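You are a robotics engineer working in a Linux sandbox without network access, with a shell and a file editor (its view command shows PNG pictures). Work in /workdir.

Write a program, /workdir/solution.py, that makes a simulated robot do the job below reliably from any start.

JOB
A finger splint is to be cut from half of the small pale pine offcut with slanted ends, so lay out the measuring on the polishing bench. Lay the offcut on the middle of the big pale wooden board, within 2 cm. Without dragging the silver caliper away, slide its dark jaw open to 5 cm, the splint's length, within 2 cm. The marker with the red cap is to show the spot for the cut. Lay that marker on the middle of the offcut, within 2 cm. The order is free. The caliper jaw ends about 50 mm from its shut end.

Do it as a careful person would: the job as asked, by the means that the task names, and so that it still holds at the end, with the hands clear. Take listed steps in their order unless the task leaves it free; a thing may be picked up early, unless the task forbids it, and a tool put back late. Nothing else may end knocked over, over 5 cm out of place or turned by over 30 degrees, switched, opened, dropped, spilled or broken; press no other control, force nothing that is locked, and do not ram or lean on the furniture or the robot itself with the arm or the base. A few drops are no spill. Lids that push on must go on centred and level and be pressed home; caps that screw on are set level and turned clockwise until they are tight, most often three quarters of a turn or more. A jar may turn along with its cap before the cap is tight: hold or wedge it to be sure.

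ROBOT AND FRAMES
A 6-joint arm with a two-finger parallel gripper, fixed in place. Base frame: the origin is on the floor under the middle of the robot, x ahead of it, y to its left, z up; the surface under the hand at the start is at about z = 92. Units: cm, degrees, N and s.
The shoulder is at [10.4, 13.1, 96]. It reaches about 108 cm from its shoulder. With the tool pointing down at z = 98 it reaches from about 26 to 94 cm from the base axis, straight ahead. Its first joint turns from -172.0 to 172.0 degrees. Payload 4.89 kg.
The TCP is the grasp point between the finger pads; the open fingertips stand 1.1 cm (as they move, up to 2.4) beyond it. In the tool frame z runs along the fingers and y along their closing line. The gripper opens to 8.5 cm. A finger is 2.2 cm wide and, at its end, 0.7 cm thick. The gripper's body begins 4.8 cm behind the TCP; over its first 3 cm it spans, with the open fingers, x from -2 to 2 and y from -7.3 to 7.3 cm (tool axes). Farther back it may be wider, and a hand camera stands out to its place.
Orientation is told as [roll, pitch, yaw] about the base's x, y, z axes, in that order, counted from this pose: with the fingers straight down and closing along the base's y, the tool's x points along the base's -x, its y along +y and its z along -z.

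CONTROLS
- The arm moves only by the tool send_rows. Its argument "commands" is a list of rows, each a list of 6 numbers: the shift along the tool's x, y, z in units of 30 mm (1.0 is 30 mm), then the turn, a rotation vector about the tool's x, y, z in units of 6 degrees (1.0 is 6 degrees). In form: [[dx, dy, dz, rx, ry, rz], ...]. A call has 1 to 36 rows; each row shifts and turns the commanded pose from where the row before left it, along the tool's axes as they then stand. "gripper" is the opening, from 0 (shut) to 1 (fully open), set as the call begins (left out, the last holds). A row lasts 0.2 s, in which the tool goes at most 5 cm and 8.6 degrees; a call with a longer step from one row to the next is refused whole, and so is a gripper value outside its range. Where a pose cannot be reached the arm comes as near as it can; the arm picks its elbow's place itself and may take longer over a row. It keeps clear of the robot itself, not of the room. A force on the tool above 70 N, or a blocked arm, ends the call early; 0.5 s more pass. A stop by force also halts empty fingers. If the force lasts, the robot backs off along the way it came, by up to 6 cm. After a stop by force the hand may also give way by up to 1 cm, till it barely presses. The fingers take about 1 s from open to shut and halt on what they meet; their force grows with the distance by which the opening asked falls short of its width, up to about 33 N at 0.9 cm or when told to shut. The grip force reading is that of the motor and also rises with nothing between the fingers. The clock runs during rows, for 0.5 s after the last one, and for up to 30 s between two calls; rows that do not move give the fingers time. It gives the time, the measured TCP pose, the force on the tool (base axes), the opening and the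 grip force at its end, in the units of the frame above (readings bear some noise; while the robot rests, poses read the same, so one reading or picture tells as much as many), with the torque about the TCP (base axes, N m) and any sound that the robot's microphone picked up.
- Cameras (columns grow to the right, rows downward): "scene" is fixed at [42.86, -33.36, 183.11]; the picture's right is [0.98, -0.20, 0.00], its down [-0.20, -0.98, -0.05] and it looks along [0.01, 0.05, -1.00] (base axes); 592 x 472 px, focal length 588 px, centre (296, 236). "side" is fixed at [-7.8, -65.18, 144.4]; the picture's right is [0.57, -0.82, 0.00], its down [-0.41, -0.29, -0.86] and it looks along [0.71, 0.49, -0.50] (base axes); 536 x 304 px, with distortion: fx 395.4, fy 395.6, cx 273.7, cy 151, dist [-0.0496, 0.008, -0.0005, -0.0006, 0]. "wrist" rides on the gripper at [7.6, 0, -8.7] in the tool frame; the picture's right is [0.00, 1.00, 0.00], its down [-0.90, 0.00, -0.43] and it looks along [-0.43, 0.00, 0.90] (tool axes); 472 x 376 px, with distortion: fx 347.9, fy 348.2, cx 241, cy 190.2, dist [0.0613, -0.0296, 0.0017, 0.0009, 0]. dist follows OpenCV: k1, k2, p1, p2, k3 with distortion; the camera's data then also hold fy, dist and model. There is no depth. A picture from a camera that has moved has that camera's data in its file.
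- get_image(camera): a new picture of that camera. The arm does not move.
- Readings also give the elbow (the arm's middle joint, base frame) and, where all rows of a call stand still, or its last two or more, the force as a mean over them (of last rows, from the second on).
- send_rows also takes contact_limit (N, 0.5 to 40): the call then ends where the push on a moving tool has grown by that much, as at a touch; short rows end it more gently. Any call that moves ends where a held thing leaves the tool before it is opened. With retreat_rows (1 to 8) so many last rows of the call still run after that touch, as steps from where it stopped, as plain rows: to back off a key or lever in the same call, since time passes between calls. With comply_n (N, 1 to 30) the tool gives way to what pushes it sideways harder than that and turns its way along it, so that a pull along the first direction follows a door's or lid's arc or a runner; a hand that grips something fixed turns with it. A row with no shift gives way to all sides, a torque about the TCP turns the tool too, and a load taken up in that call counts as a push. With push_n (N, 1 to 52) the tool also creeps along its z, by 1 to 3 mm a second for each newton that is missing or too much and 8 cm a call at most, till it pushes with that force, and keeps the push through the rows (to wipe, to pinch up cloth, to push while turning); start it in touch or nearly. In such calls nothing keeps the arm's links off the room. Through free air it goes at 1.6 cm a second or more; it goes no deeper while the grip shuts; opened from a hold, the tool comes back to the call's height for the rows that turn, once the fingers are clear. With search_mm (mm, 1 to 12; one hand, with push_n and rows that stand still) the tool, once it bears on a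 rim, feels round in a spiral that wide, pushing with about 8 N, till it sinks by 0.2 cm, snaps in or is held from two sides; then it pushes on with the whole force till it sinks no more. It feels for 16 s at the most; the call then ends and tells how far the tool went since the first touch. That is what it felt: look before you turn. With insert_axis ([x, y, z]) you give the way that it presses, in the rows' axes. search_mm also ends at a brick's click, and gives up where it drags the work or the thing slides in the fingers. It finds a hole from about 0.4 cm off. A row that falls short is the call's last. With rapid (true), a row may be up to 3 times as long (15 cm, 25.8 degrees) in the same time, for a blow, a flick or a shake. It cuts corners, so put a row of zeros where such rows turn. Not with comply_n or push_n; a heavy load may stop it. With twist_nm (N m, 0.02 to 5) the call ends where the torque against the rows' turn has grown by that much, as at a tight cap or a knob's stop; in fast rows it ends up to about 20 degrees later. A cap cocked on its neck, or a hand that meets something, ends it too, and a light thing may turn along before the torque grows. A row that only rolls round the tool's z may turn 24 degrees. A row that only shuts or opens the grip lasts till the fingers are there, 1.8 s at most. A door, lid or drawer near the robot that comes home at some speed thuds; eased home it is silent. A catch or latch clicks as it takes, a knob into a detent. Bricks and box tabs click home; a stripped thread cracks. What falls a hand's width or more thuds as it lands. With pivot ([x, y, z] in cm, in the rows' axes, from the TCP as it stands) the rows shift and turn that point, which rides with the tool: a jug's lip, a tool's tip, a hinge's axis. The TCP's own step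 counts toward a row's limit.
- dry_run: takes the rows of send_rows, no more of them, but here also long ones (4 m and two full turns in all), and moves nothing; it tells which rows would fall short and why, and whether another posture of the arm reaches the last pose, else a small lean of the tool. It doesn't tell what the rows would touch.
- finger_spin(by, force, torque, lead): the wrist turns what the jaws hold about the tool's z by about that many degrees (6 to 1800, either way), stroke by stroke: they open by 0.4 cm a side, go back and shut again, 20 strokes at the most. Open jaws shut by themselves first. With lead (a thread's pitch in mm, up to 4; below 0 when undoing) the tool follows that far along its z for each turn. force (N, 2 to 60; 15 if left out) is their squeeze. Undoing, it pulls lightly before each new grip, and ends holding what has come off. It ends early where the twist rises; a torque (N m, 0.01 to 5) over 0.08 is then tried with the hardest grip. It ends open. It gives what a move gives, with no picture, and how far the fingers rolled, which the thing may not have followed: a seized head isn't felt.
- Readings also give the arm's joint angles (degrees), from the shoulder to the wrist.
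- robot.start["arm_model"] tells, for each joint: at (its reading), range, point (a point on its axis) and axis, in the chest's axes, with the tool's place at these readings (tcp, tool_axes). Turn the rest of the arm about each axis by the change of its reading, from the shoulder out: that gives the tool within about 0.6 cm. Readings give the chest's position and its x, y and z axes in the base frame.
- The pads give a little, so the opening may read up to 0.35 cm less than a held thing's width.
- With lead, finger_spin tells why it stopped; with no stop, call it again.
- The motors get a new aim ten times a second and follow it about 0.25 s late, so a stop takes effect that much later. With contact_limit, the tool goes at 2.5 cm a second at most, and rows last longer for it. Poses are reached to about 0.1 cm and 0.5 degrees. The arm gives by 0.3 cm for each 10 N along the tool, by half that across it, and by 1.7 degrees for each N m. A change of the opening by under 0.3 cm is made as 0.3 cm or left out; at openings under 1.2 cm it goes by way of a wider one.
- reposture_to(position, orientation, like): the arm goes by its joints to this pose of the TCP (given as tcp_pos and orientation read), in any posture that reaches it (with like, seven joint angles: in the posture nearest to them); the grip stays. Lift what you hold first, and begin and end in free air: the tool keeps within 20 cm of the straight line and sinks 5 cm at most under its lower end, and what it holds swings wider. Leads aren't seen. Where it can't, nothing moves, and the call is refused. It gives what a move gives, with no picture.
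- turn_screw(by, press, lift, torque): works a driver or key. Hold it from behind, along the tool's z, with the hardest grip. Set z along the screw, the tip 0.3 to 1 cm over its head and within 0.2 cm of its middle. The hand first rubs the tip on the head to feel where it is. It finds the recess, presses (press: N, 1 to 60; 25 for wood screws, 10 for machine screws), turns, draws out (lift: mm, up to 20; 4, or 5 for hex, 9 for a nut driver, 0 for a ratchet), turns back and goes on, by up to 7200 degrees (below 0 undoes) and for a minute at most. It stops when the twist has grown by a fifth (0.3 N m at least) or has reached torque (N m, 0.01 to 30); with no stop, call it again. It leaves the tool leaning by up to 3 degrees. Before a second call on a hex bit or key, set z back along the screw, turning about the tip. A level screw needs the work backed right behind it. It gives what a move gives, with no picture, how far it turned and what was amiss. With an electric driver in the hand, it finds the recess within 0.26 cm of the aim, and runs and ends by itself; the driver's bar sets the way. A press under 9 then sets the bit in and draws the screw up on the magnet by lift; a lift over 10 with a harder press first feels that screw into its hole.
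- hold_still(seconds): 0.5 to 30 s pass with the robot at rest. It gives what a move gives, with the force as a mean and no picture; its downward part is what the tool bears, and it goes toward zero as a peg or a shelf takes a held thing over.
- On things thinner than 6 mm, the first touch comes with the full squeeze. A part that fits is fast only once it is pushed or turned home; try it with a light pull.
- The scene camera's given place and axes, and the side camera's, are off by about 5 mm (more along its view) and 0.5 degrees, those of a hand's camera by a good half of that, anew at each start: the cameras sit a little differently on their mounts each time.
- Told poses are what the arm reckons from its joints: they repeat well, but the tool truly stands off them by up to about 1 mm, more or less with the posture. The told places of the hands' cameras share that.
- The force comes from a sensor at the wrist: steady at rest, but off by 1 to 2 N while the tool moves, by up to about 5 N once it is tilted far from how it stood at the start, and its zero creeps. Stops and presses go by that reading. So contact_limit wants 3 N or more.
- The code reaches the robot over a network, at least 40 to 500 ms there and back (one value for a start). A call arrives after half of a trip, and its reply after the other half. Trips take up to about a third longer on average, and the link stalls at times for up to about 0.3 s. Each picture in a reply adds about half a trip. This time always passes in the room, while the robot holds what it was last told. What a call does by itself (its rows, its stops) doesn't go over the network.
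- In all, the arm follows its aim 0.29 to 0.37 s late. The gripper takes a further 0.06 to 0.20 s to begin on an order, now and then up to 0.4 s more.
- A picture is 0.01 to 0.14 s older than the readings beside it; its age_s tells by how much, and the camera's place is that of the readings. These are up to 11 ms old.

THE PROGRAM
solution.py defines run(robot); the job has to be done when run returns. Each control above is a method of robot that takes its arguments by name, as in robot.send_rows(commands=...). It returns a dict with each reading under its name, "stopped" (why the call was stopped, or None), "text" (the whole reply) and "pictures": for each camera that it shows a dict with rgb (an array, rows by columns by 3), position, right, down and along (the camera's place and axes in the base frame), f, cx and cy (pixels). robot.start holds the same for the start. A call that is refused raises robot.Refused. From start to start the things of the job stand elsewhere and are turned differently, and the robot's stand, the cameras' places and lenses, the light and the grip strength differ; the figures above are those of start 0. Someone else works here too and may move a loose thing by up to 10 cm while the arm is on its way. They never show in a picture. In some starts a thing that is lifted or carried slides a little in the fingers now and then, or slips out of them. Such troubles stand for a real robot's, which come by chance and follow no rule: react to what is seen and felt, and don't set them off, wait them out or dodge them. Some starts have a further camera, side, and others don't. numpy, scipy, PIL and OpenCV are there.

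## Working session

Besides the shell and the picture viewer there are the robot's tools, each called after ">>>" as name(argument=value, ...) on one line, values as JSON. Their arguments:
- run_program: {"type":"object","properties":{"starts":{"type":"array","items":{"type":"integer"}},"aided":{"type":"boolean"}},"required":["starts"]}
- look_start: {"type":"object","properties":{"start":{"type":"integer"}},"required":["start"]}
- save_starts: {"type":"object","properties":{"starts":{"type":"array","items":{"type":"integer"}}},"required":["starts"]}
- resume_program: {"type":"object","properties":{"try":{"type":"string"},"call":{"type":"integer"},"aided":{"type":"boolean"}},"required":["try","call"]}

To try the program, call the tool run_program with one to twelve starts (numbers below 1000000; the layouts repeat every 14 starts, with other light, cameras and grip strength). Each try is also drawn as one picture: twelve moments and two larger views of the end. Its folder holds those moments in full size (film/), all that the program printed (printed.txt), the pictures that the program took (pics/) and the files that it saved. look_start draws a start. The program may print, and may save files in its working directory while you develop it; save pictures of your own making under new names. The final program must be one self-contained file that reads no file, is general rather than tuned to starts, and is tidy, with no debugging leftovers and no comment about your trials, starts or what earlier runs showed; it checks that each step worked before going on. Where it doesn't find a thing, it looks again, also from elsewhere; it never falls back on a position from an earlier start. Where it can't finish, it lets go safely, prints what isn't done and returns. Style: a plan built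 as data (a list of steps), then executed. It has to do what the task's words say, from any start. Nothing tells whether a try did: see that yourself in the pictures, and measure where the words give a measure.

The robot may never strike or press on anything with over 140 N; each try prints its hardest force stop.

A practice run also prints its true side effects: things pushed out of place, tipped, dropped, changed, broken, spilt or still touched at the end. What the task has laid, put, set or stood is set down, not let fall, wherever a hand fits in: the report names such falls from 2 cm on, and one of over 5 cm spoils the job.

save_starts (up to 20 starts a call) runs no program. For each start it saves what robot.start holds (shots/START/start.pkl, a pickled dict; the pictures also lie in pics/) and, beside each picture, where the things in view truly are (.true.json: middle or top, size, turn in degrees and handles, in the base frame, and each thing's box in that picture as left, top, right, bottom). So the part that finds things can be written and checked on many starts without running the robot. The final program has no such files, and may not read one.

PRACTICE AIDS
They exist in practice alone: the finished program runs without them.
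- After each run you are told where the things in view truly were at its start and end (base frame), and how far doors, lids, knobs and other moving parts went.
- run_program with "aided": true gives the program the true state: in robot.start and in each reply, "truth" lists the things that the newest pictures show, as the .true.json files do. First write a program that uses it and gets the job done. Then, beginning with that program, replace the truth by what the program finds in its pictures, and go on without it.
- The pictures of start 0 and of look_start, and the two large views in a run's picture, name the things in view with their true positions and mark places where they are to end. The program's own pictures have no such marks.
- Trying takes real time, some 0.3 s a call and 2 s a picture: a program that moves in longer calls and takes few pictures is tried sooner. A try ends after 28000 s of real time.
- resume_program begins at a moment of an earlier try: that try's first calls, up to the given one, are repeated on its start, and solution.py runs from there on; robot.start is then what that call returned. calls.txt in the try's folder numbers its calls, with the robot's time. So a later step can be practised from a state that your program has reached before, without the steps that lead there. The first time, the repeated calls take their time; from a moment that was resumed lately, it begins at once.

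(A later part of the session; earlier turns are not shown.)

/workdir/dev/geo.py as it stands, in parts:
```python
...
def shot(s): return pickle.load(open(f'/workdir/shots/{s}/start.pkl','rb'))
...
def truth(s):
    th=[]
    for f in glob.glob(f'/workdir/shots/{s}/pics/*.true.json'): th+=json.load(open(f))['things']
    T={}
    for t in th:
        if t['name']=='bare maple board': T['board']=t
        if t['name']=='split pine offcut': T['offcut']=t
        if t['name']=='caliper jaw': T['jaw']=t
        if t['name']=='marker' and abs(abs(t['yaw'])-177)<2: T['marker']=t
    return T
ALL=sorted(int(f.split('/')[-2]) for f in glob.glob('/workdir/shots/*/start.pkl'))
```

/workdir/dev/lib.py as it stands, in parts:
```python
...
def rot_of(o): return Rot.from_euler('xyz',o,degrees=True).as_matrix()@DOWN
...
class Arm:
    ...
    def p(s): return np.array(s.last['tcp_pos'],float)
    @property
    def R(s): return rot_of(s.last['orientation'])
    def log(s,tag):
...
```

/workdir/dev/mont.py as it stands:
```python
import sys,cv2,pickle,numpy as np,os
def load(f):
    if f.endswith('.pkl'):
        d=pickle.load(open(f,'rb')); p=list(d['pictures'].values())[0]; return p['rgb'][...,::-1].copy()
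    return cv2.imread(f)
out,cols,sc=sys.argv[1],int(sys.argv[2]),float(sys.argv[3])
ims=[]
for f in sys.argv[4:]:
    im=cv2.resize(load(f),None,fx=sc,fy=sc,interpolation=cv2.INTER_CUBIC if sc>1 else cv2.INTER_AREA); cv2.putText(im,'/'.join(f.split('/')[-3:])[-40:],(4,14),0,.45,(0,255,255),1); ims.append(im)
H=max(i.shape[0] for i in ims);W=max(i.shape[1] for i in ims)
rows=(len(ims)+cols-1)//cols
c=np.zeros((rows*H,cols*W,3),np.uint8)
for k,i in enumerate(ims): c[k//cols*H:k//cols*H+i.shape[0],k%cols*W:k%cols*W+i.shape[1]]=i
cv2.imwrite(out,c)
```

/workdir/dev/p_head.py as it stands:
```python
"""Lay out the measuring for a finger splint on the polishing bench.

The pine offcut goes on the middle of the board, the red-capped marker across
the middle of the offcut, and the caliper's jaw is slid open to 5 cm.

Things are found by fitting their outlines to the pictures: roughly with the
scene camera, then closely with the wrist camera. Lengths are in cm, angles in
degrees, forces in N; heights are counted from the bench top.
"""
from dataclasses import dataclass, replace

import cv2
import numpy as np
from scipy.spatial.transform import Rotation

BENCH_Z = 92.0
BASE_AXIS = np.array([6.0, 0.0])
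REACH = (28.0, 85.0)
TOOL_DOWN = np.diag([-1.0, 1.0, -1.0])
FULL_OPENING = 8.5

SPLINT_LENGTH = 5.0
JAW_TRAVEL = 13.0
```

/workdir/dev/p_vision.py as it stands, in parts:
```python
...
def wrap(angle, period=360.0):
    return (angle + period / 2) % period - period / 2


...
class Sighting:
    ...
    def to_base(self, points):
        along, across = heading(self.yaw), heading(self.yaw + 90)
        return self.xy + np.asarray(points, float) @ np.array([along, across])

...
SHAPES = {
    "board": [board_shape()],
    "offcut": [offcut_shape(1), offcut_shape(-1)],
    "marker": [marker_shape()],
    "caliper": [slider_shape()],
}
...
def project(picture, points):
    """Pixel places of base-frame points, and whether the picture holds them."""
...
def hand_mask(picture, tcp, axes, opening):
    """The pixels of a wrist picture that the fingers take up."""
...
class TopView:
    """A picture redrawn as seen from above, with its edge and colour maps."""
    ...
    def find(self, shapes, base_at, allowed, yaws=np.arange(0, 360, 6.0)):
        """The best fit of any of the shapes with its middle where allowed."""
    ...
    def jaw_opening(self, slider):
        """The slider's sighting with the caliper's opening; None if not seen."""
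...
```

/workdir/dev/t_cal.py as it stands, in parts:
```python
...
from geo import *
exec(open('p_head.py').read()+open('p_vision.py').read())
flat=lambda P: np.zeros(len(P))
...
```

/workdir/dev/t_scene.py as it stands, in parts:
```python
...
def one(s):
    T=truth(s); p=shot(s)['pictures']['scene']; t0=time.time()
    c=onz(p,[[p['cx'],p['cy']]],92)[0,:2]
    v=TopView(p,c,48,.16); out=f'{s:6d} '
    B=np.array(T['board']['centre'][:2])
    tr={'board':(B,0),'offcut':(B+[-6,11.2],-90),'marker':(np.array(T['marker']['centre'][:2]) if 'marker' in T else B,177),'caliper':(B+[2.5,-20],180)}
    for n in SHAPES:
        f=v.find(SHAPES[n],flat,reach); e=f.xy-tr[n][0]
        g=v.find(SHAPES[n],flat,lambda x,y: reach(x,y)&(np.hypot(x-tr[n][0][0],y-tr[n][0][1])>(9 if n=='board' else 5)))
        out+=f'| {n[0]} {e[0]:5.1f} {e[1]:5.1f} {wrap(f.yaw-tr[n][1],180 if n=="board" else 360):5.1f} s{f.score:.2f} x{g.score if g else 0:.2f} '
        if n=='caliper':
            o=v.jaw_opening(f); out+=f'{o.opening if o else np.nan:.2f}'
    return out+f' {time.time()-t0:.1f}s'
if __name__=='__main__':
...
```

View /tmp/m.png

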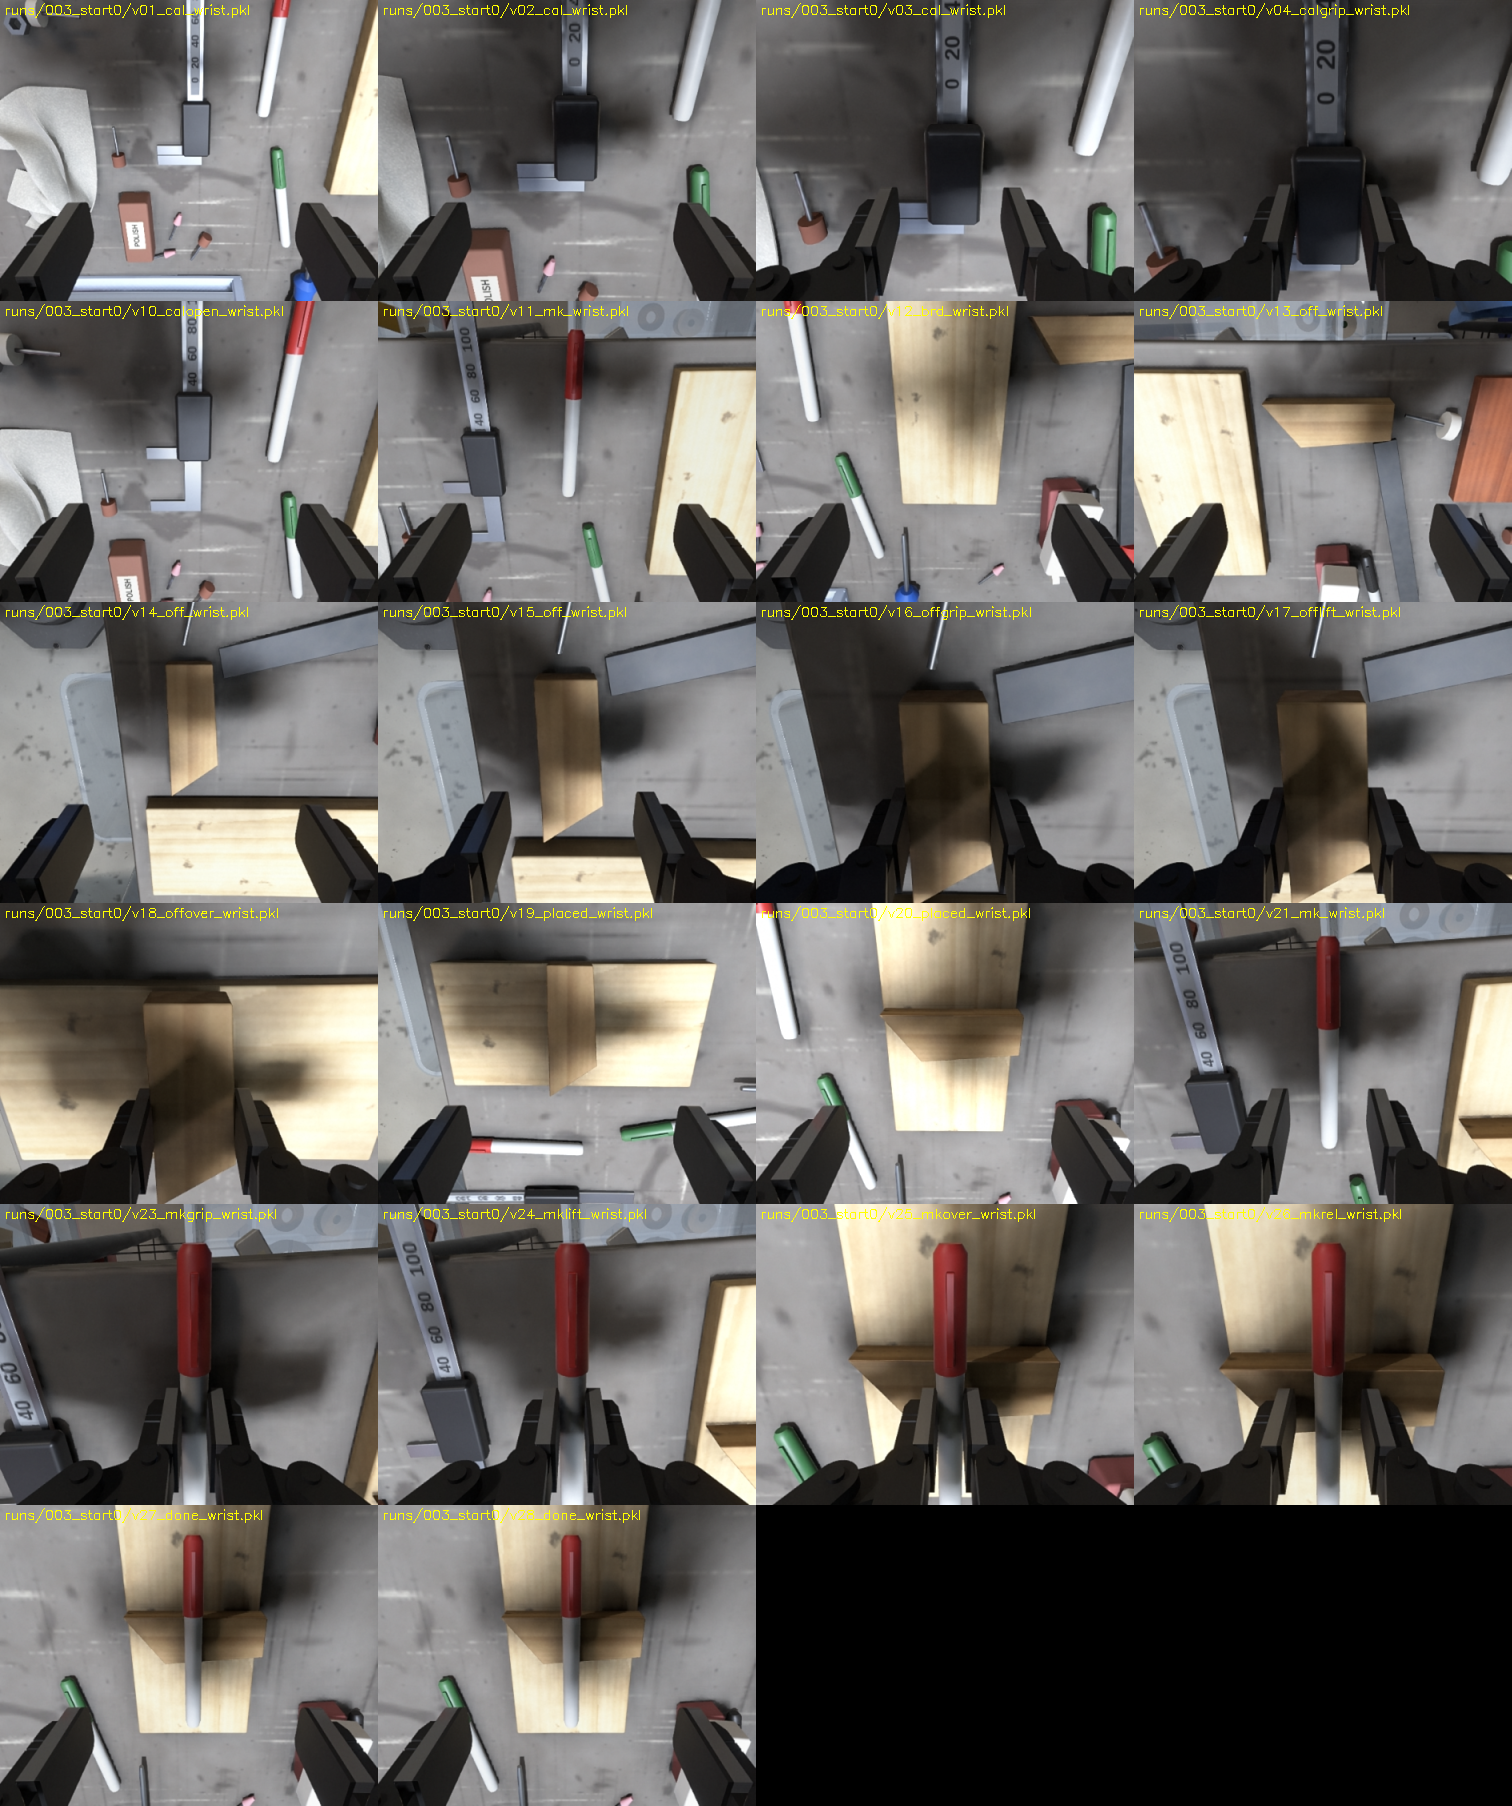

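```bash
cd /workdir/dev; cat > t_wrist.py <<'E'
import sys,time,glob
from geo import *
from lib import rot_of
exec(open('p_head.py').read()+open('p_vision.py').read())
def draw(im,p,f,col):
    e=f.shape.edges
    P=np.c_[f.to_base(e[:,:2]),92+f.base+e[:,4]]
    u,v,_=project(p,P)
    for a,b in zip(u,v): cv2.circle(im,(int(round(a)),int(round(b))),1,col,-1)
NM={'board':'bare maple board','offcut':'split pine offcut','marker':'marker','caliper':'caliper jaw'}
ims=[]
for fn in sorted(glob.glob('../runs/003_start0/v*wrist.pkl')):
    d=pickle.load(open(fn,'rb')); p=d['pictures']['wrist']; st=d['state']
    tcp=np.array(st['tcp_pos']); m=hand_mask(p,tcp,rot_of(st['orientation']),st['width'])
    t0=time.time(); v=TopView(p,tcp[:2],20,.08,m); out=fn[-22:]
    im=p['rgb'][...,::-1].copy(); cs,_=cv2.findContours(m,0,1); cv2.drawContours(im,cs,-1,(255,0,255),1)
    for n in SHAPES:
        ts=[t for t in d['truth'] if t['name']==NM[n] and (n!='marker' or t['centre'][0]<60)]
        if not ts: continue
        t=ts[0]; c=np.array(t['centre']); base={'board':0,'offcut':c[2]-92.95,'marker':c[2]-92.66,'caliper':0}[n]
        if n=='caliper': c=c+[-.75,.0,0]*np.array(0)
        if np.linalg.norm(c[:2]-tcp[:2])>12: continue
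        f=v.find(SHAPES[n],lambda P:np.full(len(P),base),lambda x,y:np.hypot(x-tcp[0],y-tcp[1])<14)
        if f is None: out+=f'| {n} none'; continue
        draw(im,p,f,(0,255,0))
        out+=f'| {n[0]} {f.x-c[0]:5.2f} {f.y-c[1]:5.2f} {wrap(f.yaw-t["yaw"]):6.1f} s{f.score:.2f} v{f.in_view:.2f} b{base:.1f}'
        if n=='caliper':
            o=v.jaw_opening(f); out+=f' o{o.opening if o else np.nan:.2f} ({f.x:.2f},{f.y:.2f})'
    print(out,f'{time.time()-t0:.1f}s'); ims.append(im)
while len(ims)%4: ims.append(ims[0]*0)
cv2.imwrite('/tmp/w.png',cv2.resize(np.vstack([np.hstack(ims[i:i+4]) for i in range(0,len(ims),4)]),None,fx=.85,fy=.85,interpolation=cv2.INTER_AREA))
E
python3 t_wrist.py; cat ../shots/0/pics/*scene*.true.json | python3 -c "
import json,sys
for t in json.load(sys.stdin)['things']:
    if any(k in t['name'] for k in ('calip','marker','offcut','board')): print(t)"
```

```text
{'name': 'split pine offcut', 'centre': [49.0, -20.8, 92.9], 'size': [10.0, 3.6, 1.9], 'yaw': -90.0, 'tilt': 0, 'foot_top_z': [92.0, 93.9], 'box': [297, 142, 329, 209]}
{'name': 'bare maple board', 'centre': [55.0, -32.0, 92.9], 'size': [20.0, 10.0, 1.8], 'yaw': 180.0, 'tilt': 0, 'foot_top_z': [92.0, 93.8], 'box': [298, 195, 438, 283]}
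{'name': 'caliper jaw', 'centre': [57.7, -52.1, 93.0], 'handles': [[57.5, -52.0, 93.1]], 'moves': 'slides', 'axis': [-1.0, 0.0, 0.0], 'now': -0.0, 'shut_open': [0.0, 13.0], 'box': [389, 350, 435, 387]}
{'name': 'marker', 'centre': [49.2, -44.7, 92.8], 'size': [13.8, 1.4, 1.6], 'yaw': 177.0, 'tilt': 1, 'foot_top_z': [91.9, 93.6], 'box': [302, 317, 392, 337]}
{'name': 'marker', 'centre': [70.1, -15.4, 92.8], 'size': [13.8, 1.4, 1.6], 'yaw': -167.0, 'tilt': 1, 'foot_top_z': [91.9, 93.6], 'box': [399, 96, 482, 137]}Traceback (most recent call last):
  File "/workdir/dev/t_wrist.py", line 26, in <module>
    out+=f'| {n[0]} {f.x-c[0]:5.2f} {f.y-c[1]:5.2f} {wrap(f.yaw-t["yaw"]):6.1f} s{f.score:.2f} v{f.in_view:.2f} b{base:.1f}'
                                                                ~^^^^^^^
KeyError: 'yaw'
```

View /tmp/w.png

```text
The path /tmp/w.png does not exist. Please provide a valid path.
```

```bash
cd /workdir/dev; sed -i 's/t\["yaw"\]/t.get("yaw",180)/' t_wrist.py; python3 t_wrist.py
```

```text
art0/v01_cal_wrist.pkl| m  0.66  0.14    0.8 s0.60 v0.64 b0.1| c -0.32  0.25    0.0 s0.78 v1.00 b0.0 o0.14 (57.38,-51.85) 0.3s
art0/v02_cal_wrist.pkl| marker none| c -0.33  0.22    0.3 s0.69 v0.94 b0.0 o0.10 (57.37,-51.88) 0.2s
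art0/v03_cal_wrist.pkl| marker none| c -0.17  0.30   -1.5 s0.65 v0.89 b0.0 onan (57.53,-51.80) 0.2s
/v04_calgrip_wrist.pkl| marker none| c -0.15  0.21    0.8 s0.63 v0.69 b0.0 onan (57.55,-52.09) 0.1s
/v10_calopen_wrist.pkl| m  0.16  0.24    0.4 s0.77 v0.82 b0.1| c -0.15  0.21    0.6 s0.76 v1.00 b0.0 o4.70 (52.95,-52.09) 0.2s
tart0/v11_mk_wrist.pkl| m -0.12  0.06    0.8 s0.81 v1.00 b0.1| c -0.31 -0.05    0.1 s0.71 v0.92 b0.0 onan (52.79,-52.35) 0.2s
art0/v12_brd_wrist.pkl| b  0.11  0.10 -180.0 s0.80 v0.80 b0.0 0.2s
art0/v13_off_wrist.pkl| o -0.01  0.19    0.3 s0.79 v1.00 b-0.0 0.2s
art0/v14_off_wrist.pkl| o  0.04 -0.20    0.0 s0.87 v1.00 b-0.0 0.2s
art0/v15_off_wrist.pkl| o -0.02 -0.30   -0.1 s0.81 v1.00 b-0.0 0.2s
/v16_offgrip_wrist.pkl| o -0.02 -0.62   -0.8 s0.67 v0.70 b-0.0 0.2s
/v17_offlift_wrist.pkl| o  0.04 -0.59   -1.7 s0.64 v0.71 b3.0 0.2s
/v18_offover_wrist.pkl| b  2.59 -4.83  -90.4 s0.55 v0.44 b0.0| o -0.08 -0.58   -0.3 s0.62 v0.71 b3.0 0.3s
0/v19_placed_wrist.pkl| b  0.22 -0.18    0.0 s0.78 v0.99 b0.0| o  0.01 -0.20    0.0 s0.63 v1.00 b1.8 0.4s
0/v20_placed_wrist.pkl| b  0.13  0.07 -180.0 s0.71 v0.76 b0.0| o -7.32  2.95  -85.2 s0.55 v0.63 b1.8 0.4s
tart0/v21_mk_wrist.pkl| m -0.13  0.08    0.1 s0.81 v1.00 b0.1| c -0.20  0.04    1.5 s0.60 v0.57 b0.0 onan (52.90,-52.26) 0.2s
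0/v23_mkgrip_wrist.pkl| m  0.20 -0.07    0.7 s0.77 v0.77 b0.1| c -9.58  4.24  -90.0 s0.50 v0.85 b0.0 onan (43.52,-48.06) 0.2s
0/v24_mklift_wrist.pkl| m  0.12 -0.03   -0.8 s0.74 v0.80 b4.6| c  0.64 -0.13    0.2 s0.59 v0.50 b0.0 onan (53.74,-52.43) 0.2s
0/v25_mkover_wrist.pkl| b -4.13  4.89   89.7 s0.51 v0.46 b0.0| o -3.45 -2.92   94.9 s0.59 v0.73 b1.8| m  0.10 -0.03    0.9 s0.75 v0.81 b4.6 0.3s
t0/v26_mkrel_wrist.pkl| b -3.91  4.93   89.8 s0.51 v0.45 b0.0| o -6.73 -2.86  -94.5 s0.60 v0.68 b1.8| m  0.02  0.02   -0.5 s0.70 v0.93 b3.7 0.4s
rt0/v27_done_wrist.pkl| b  0.10  0.05 -179.9 s0.72 v0.75 b0.0| o  3.43 -2.84  -90.0 s0.61 v1.00 b1.8| m -0.17  0.11   -0.5 s0.74 v1.00 b3.7 0.4s
rt0/v28_done_wrist.pkl| b  0.10  0.05 -180.0 s0.72 v0.75 b0.0| o  3.47 -2.51  -90.3 s0.61 v1.00 b1.8| m -0.17  0.11   -0.5 s0.74 v1.00 b3.7 0.4s
```

View /tmp/w.png

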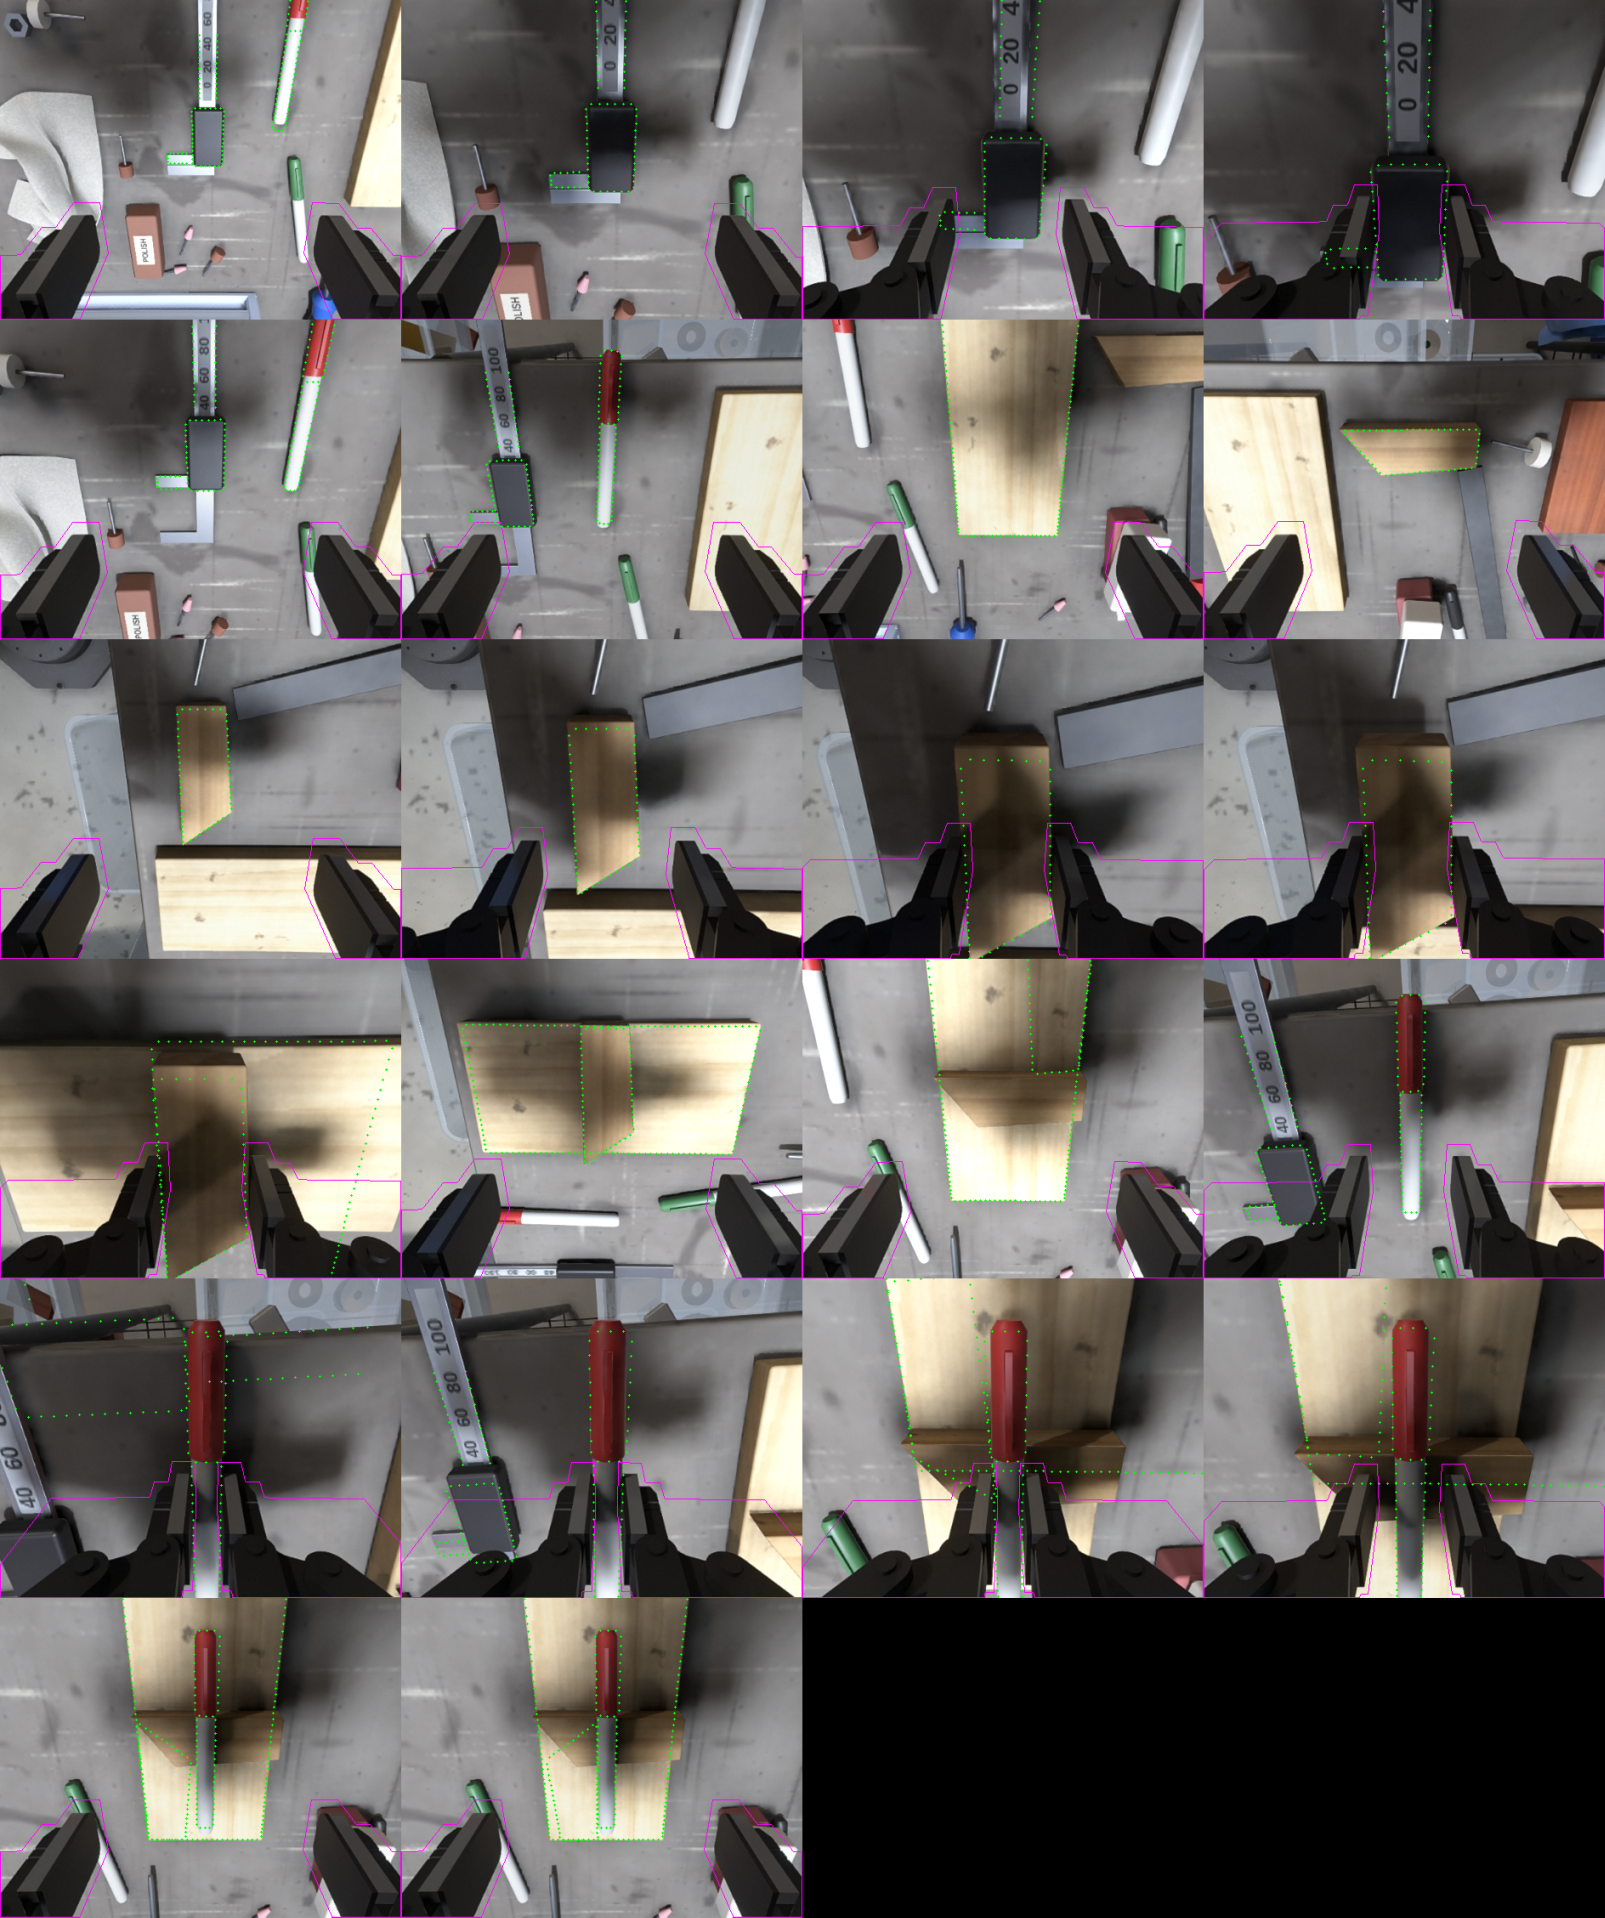

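```bash
cd /workdir/dev; python3 - <<'E'
import json,glob,collections
from geo import *
seen=collections.defaultdict(list)
for s in ALL:
    for f in glob.glob(f'/workdir/shots/{s}/pics/*.true.json'):
        for t in json.load(open(f))['things']:
            if 'foot_top_z' in t and t['foot_top_z'][1]>96 :
                seen[t['name']].append((*t['centre'][:2],t['foot_top_z'][1],*t['size'][:2]))
for k,v in seen.items():
    v=np.array(v); print(k,len(v),v.min(0),v.max(0))
print(set(tuple(np.round(shot(s)['orientation'])) for s in ALL))
print(np.array([shot(s)['joint angles'] for s in ALL if s!=11]).min(0),np.array([shot(s)['joint angles'] for s in ALL if s!=11]).max(0))
E
python3 mont.py /tmp/m.png 2 1.3 ../shots/0/pics/*side.png ../shots/0/pics/*scene.png ../shots/12/pics/*scene.png ../shots/22/pics/*scene.png
```

```text
polishing compound bar 129 [ 62.  -52.   97.2   9.    3.4] [ 79.  -15.  121.2   9.    3.4]
rotary tool 33 [56.2  9.  97.2 19.5  5.2] [56.3 19.  97.2 19.5  5.2]
polishing pad box 3 [ 49.  -91.  114.5  11.   10. ] [ 49.  -91.  114.5  11.   10. ]
spray can 3 [ 49.  -91.2 111.7   6.6   6.6] [ 49.  -91.2 111.7   6.6   6.6]
{(np.float64(0.0), np.float64(0.0), np.float64(0.0))}
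[-105.2  -16.2    0.    51.9   78.2   89.9 -105.3] [ -3.1  34.3   0.  103.5  93.8  90.3  -3.1]
```

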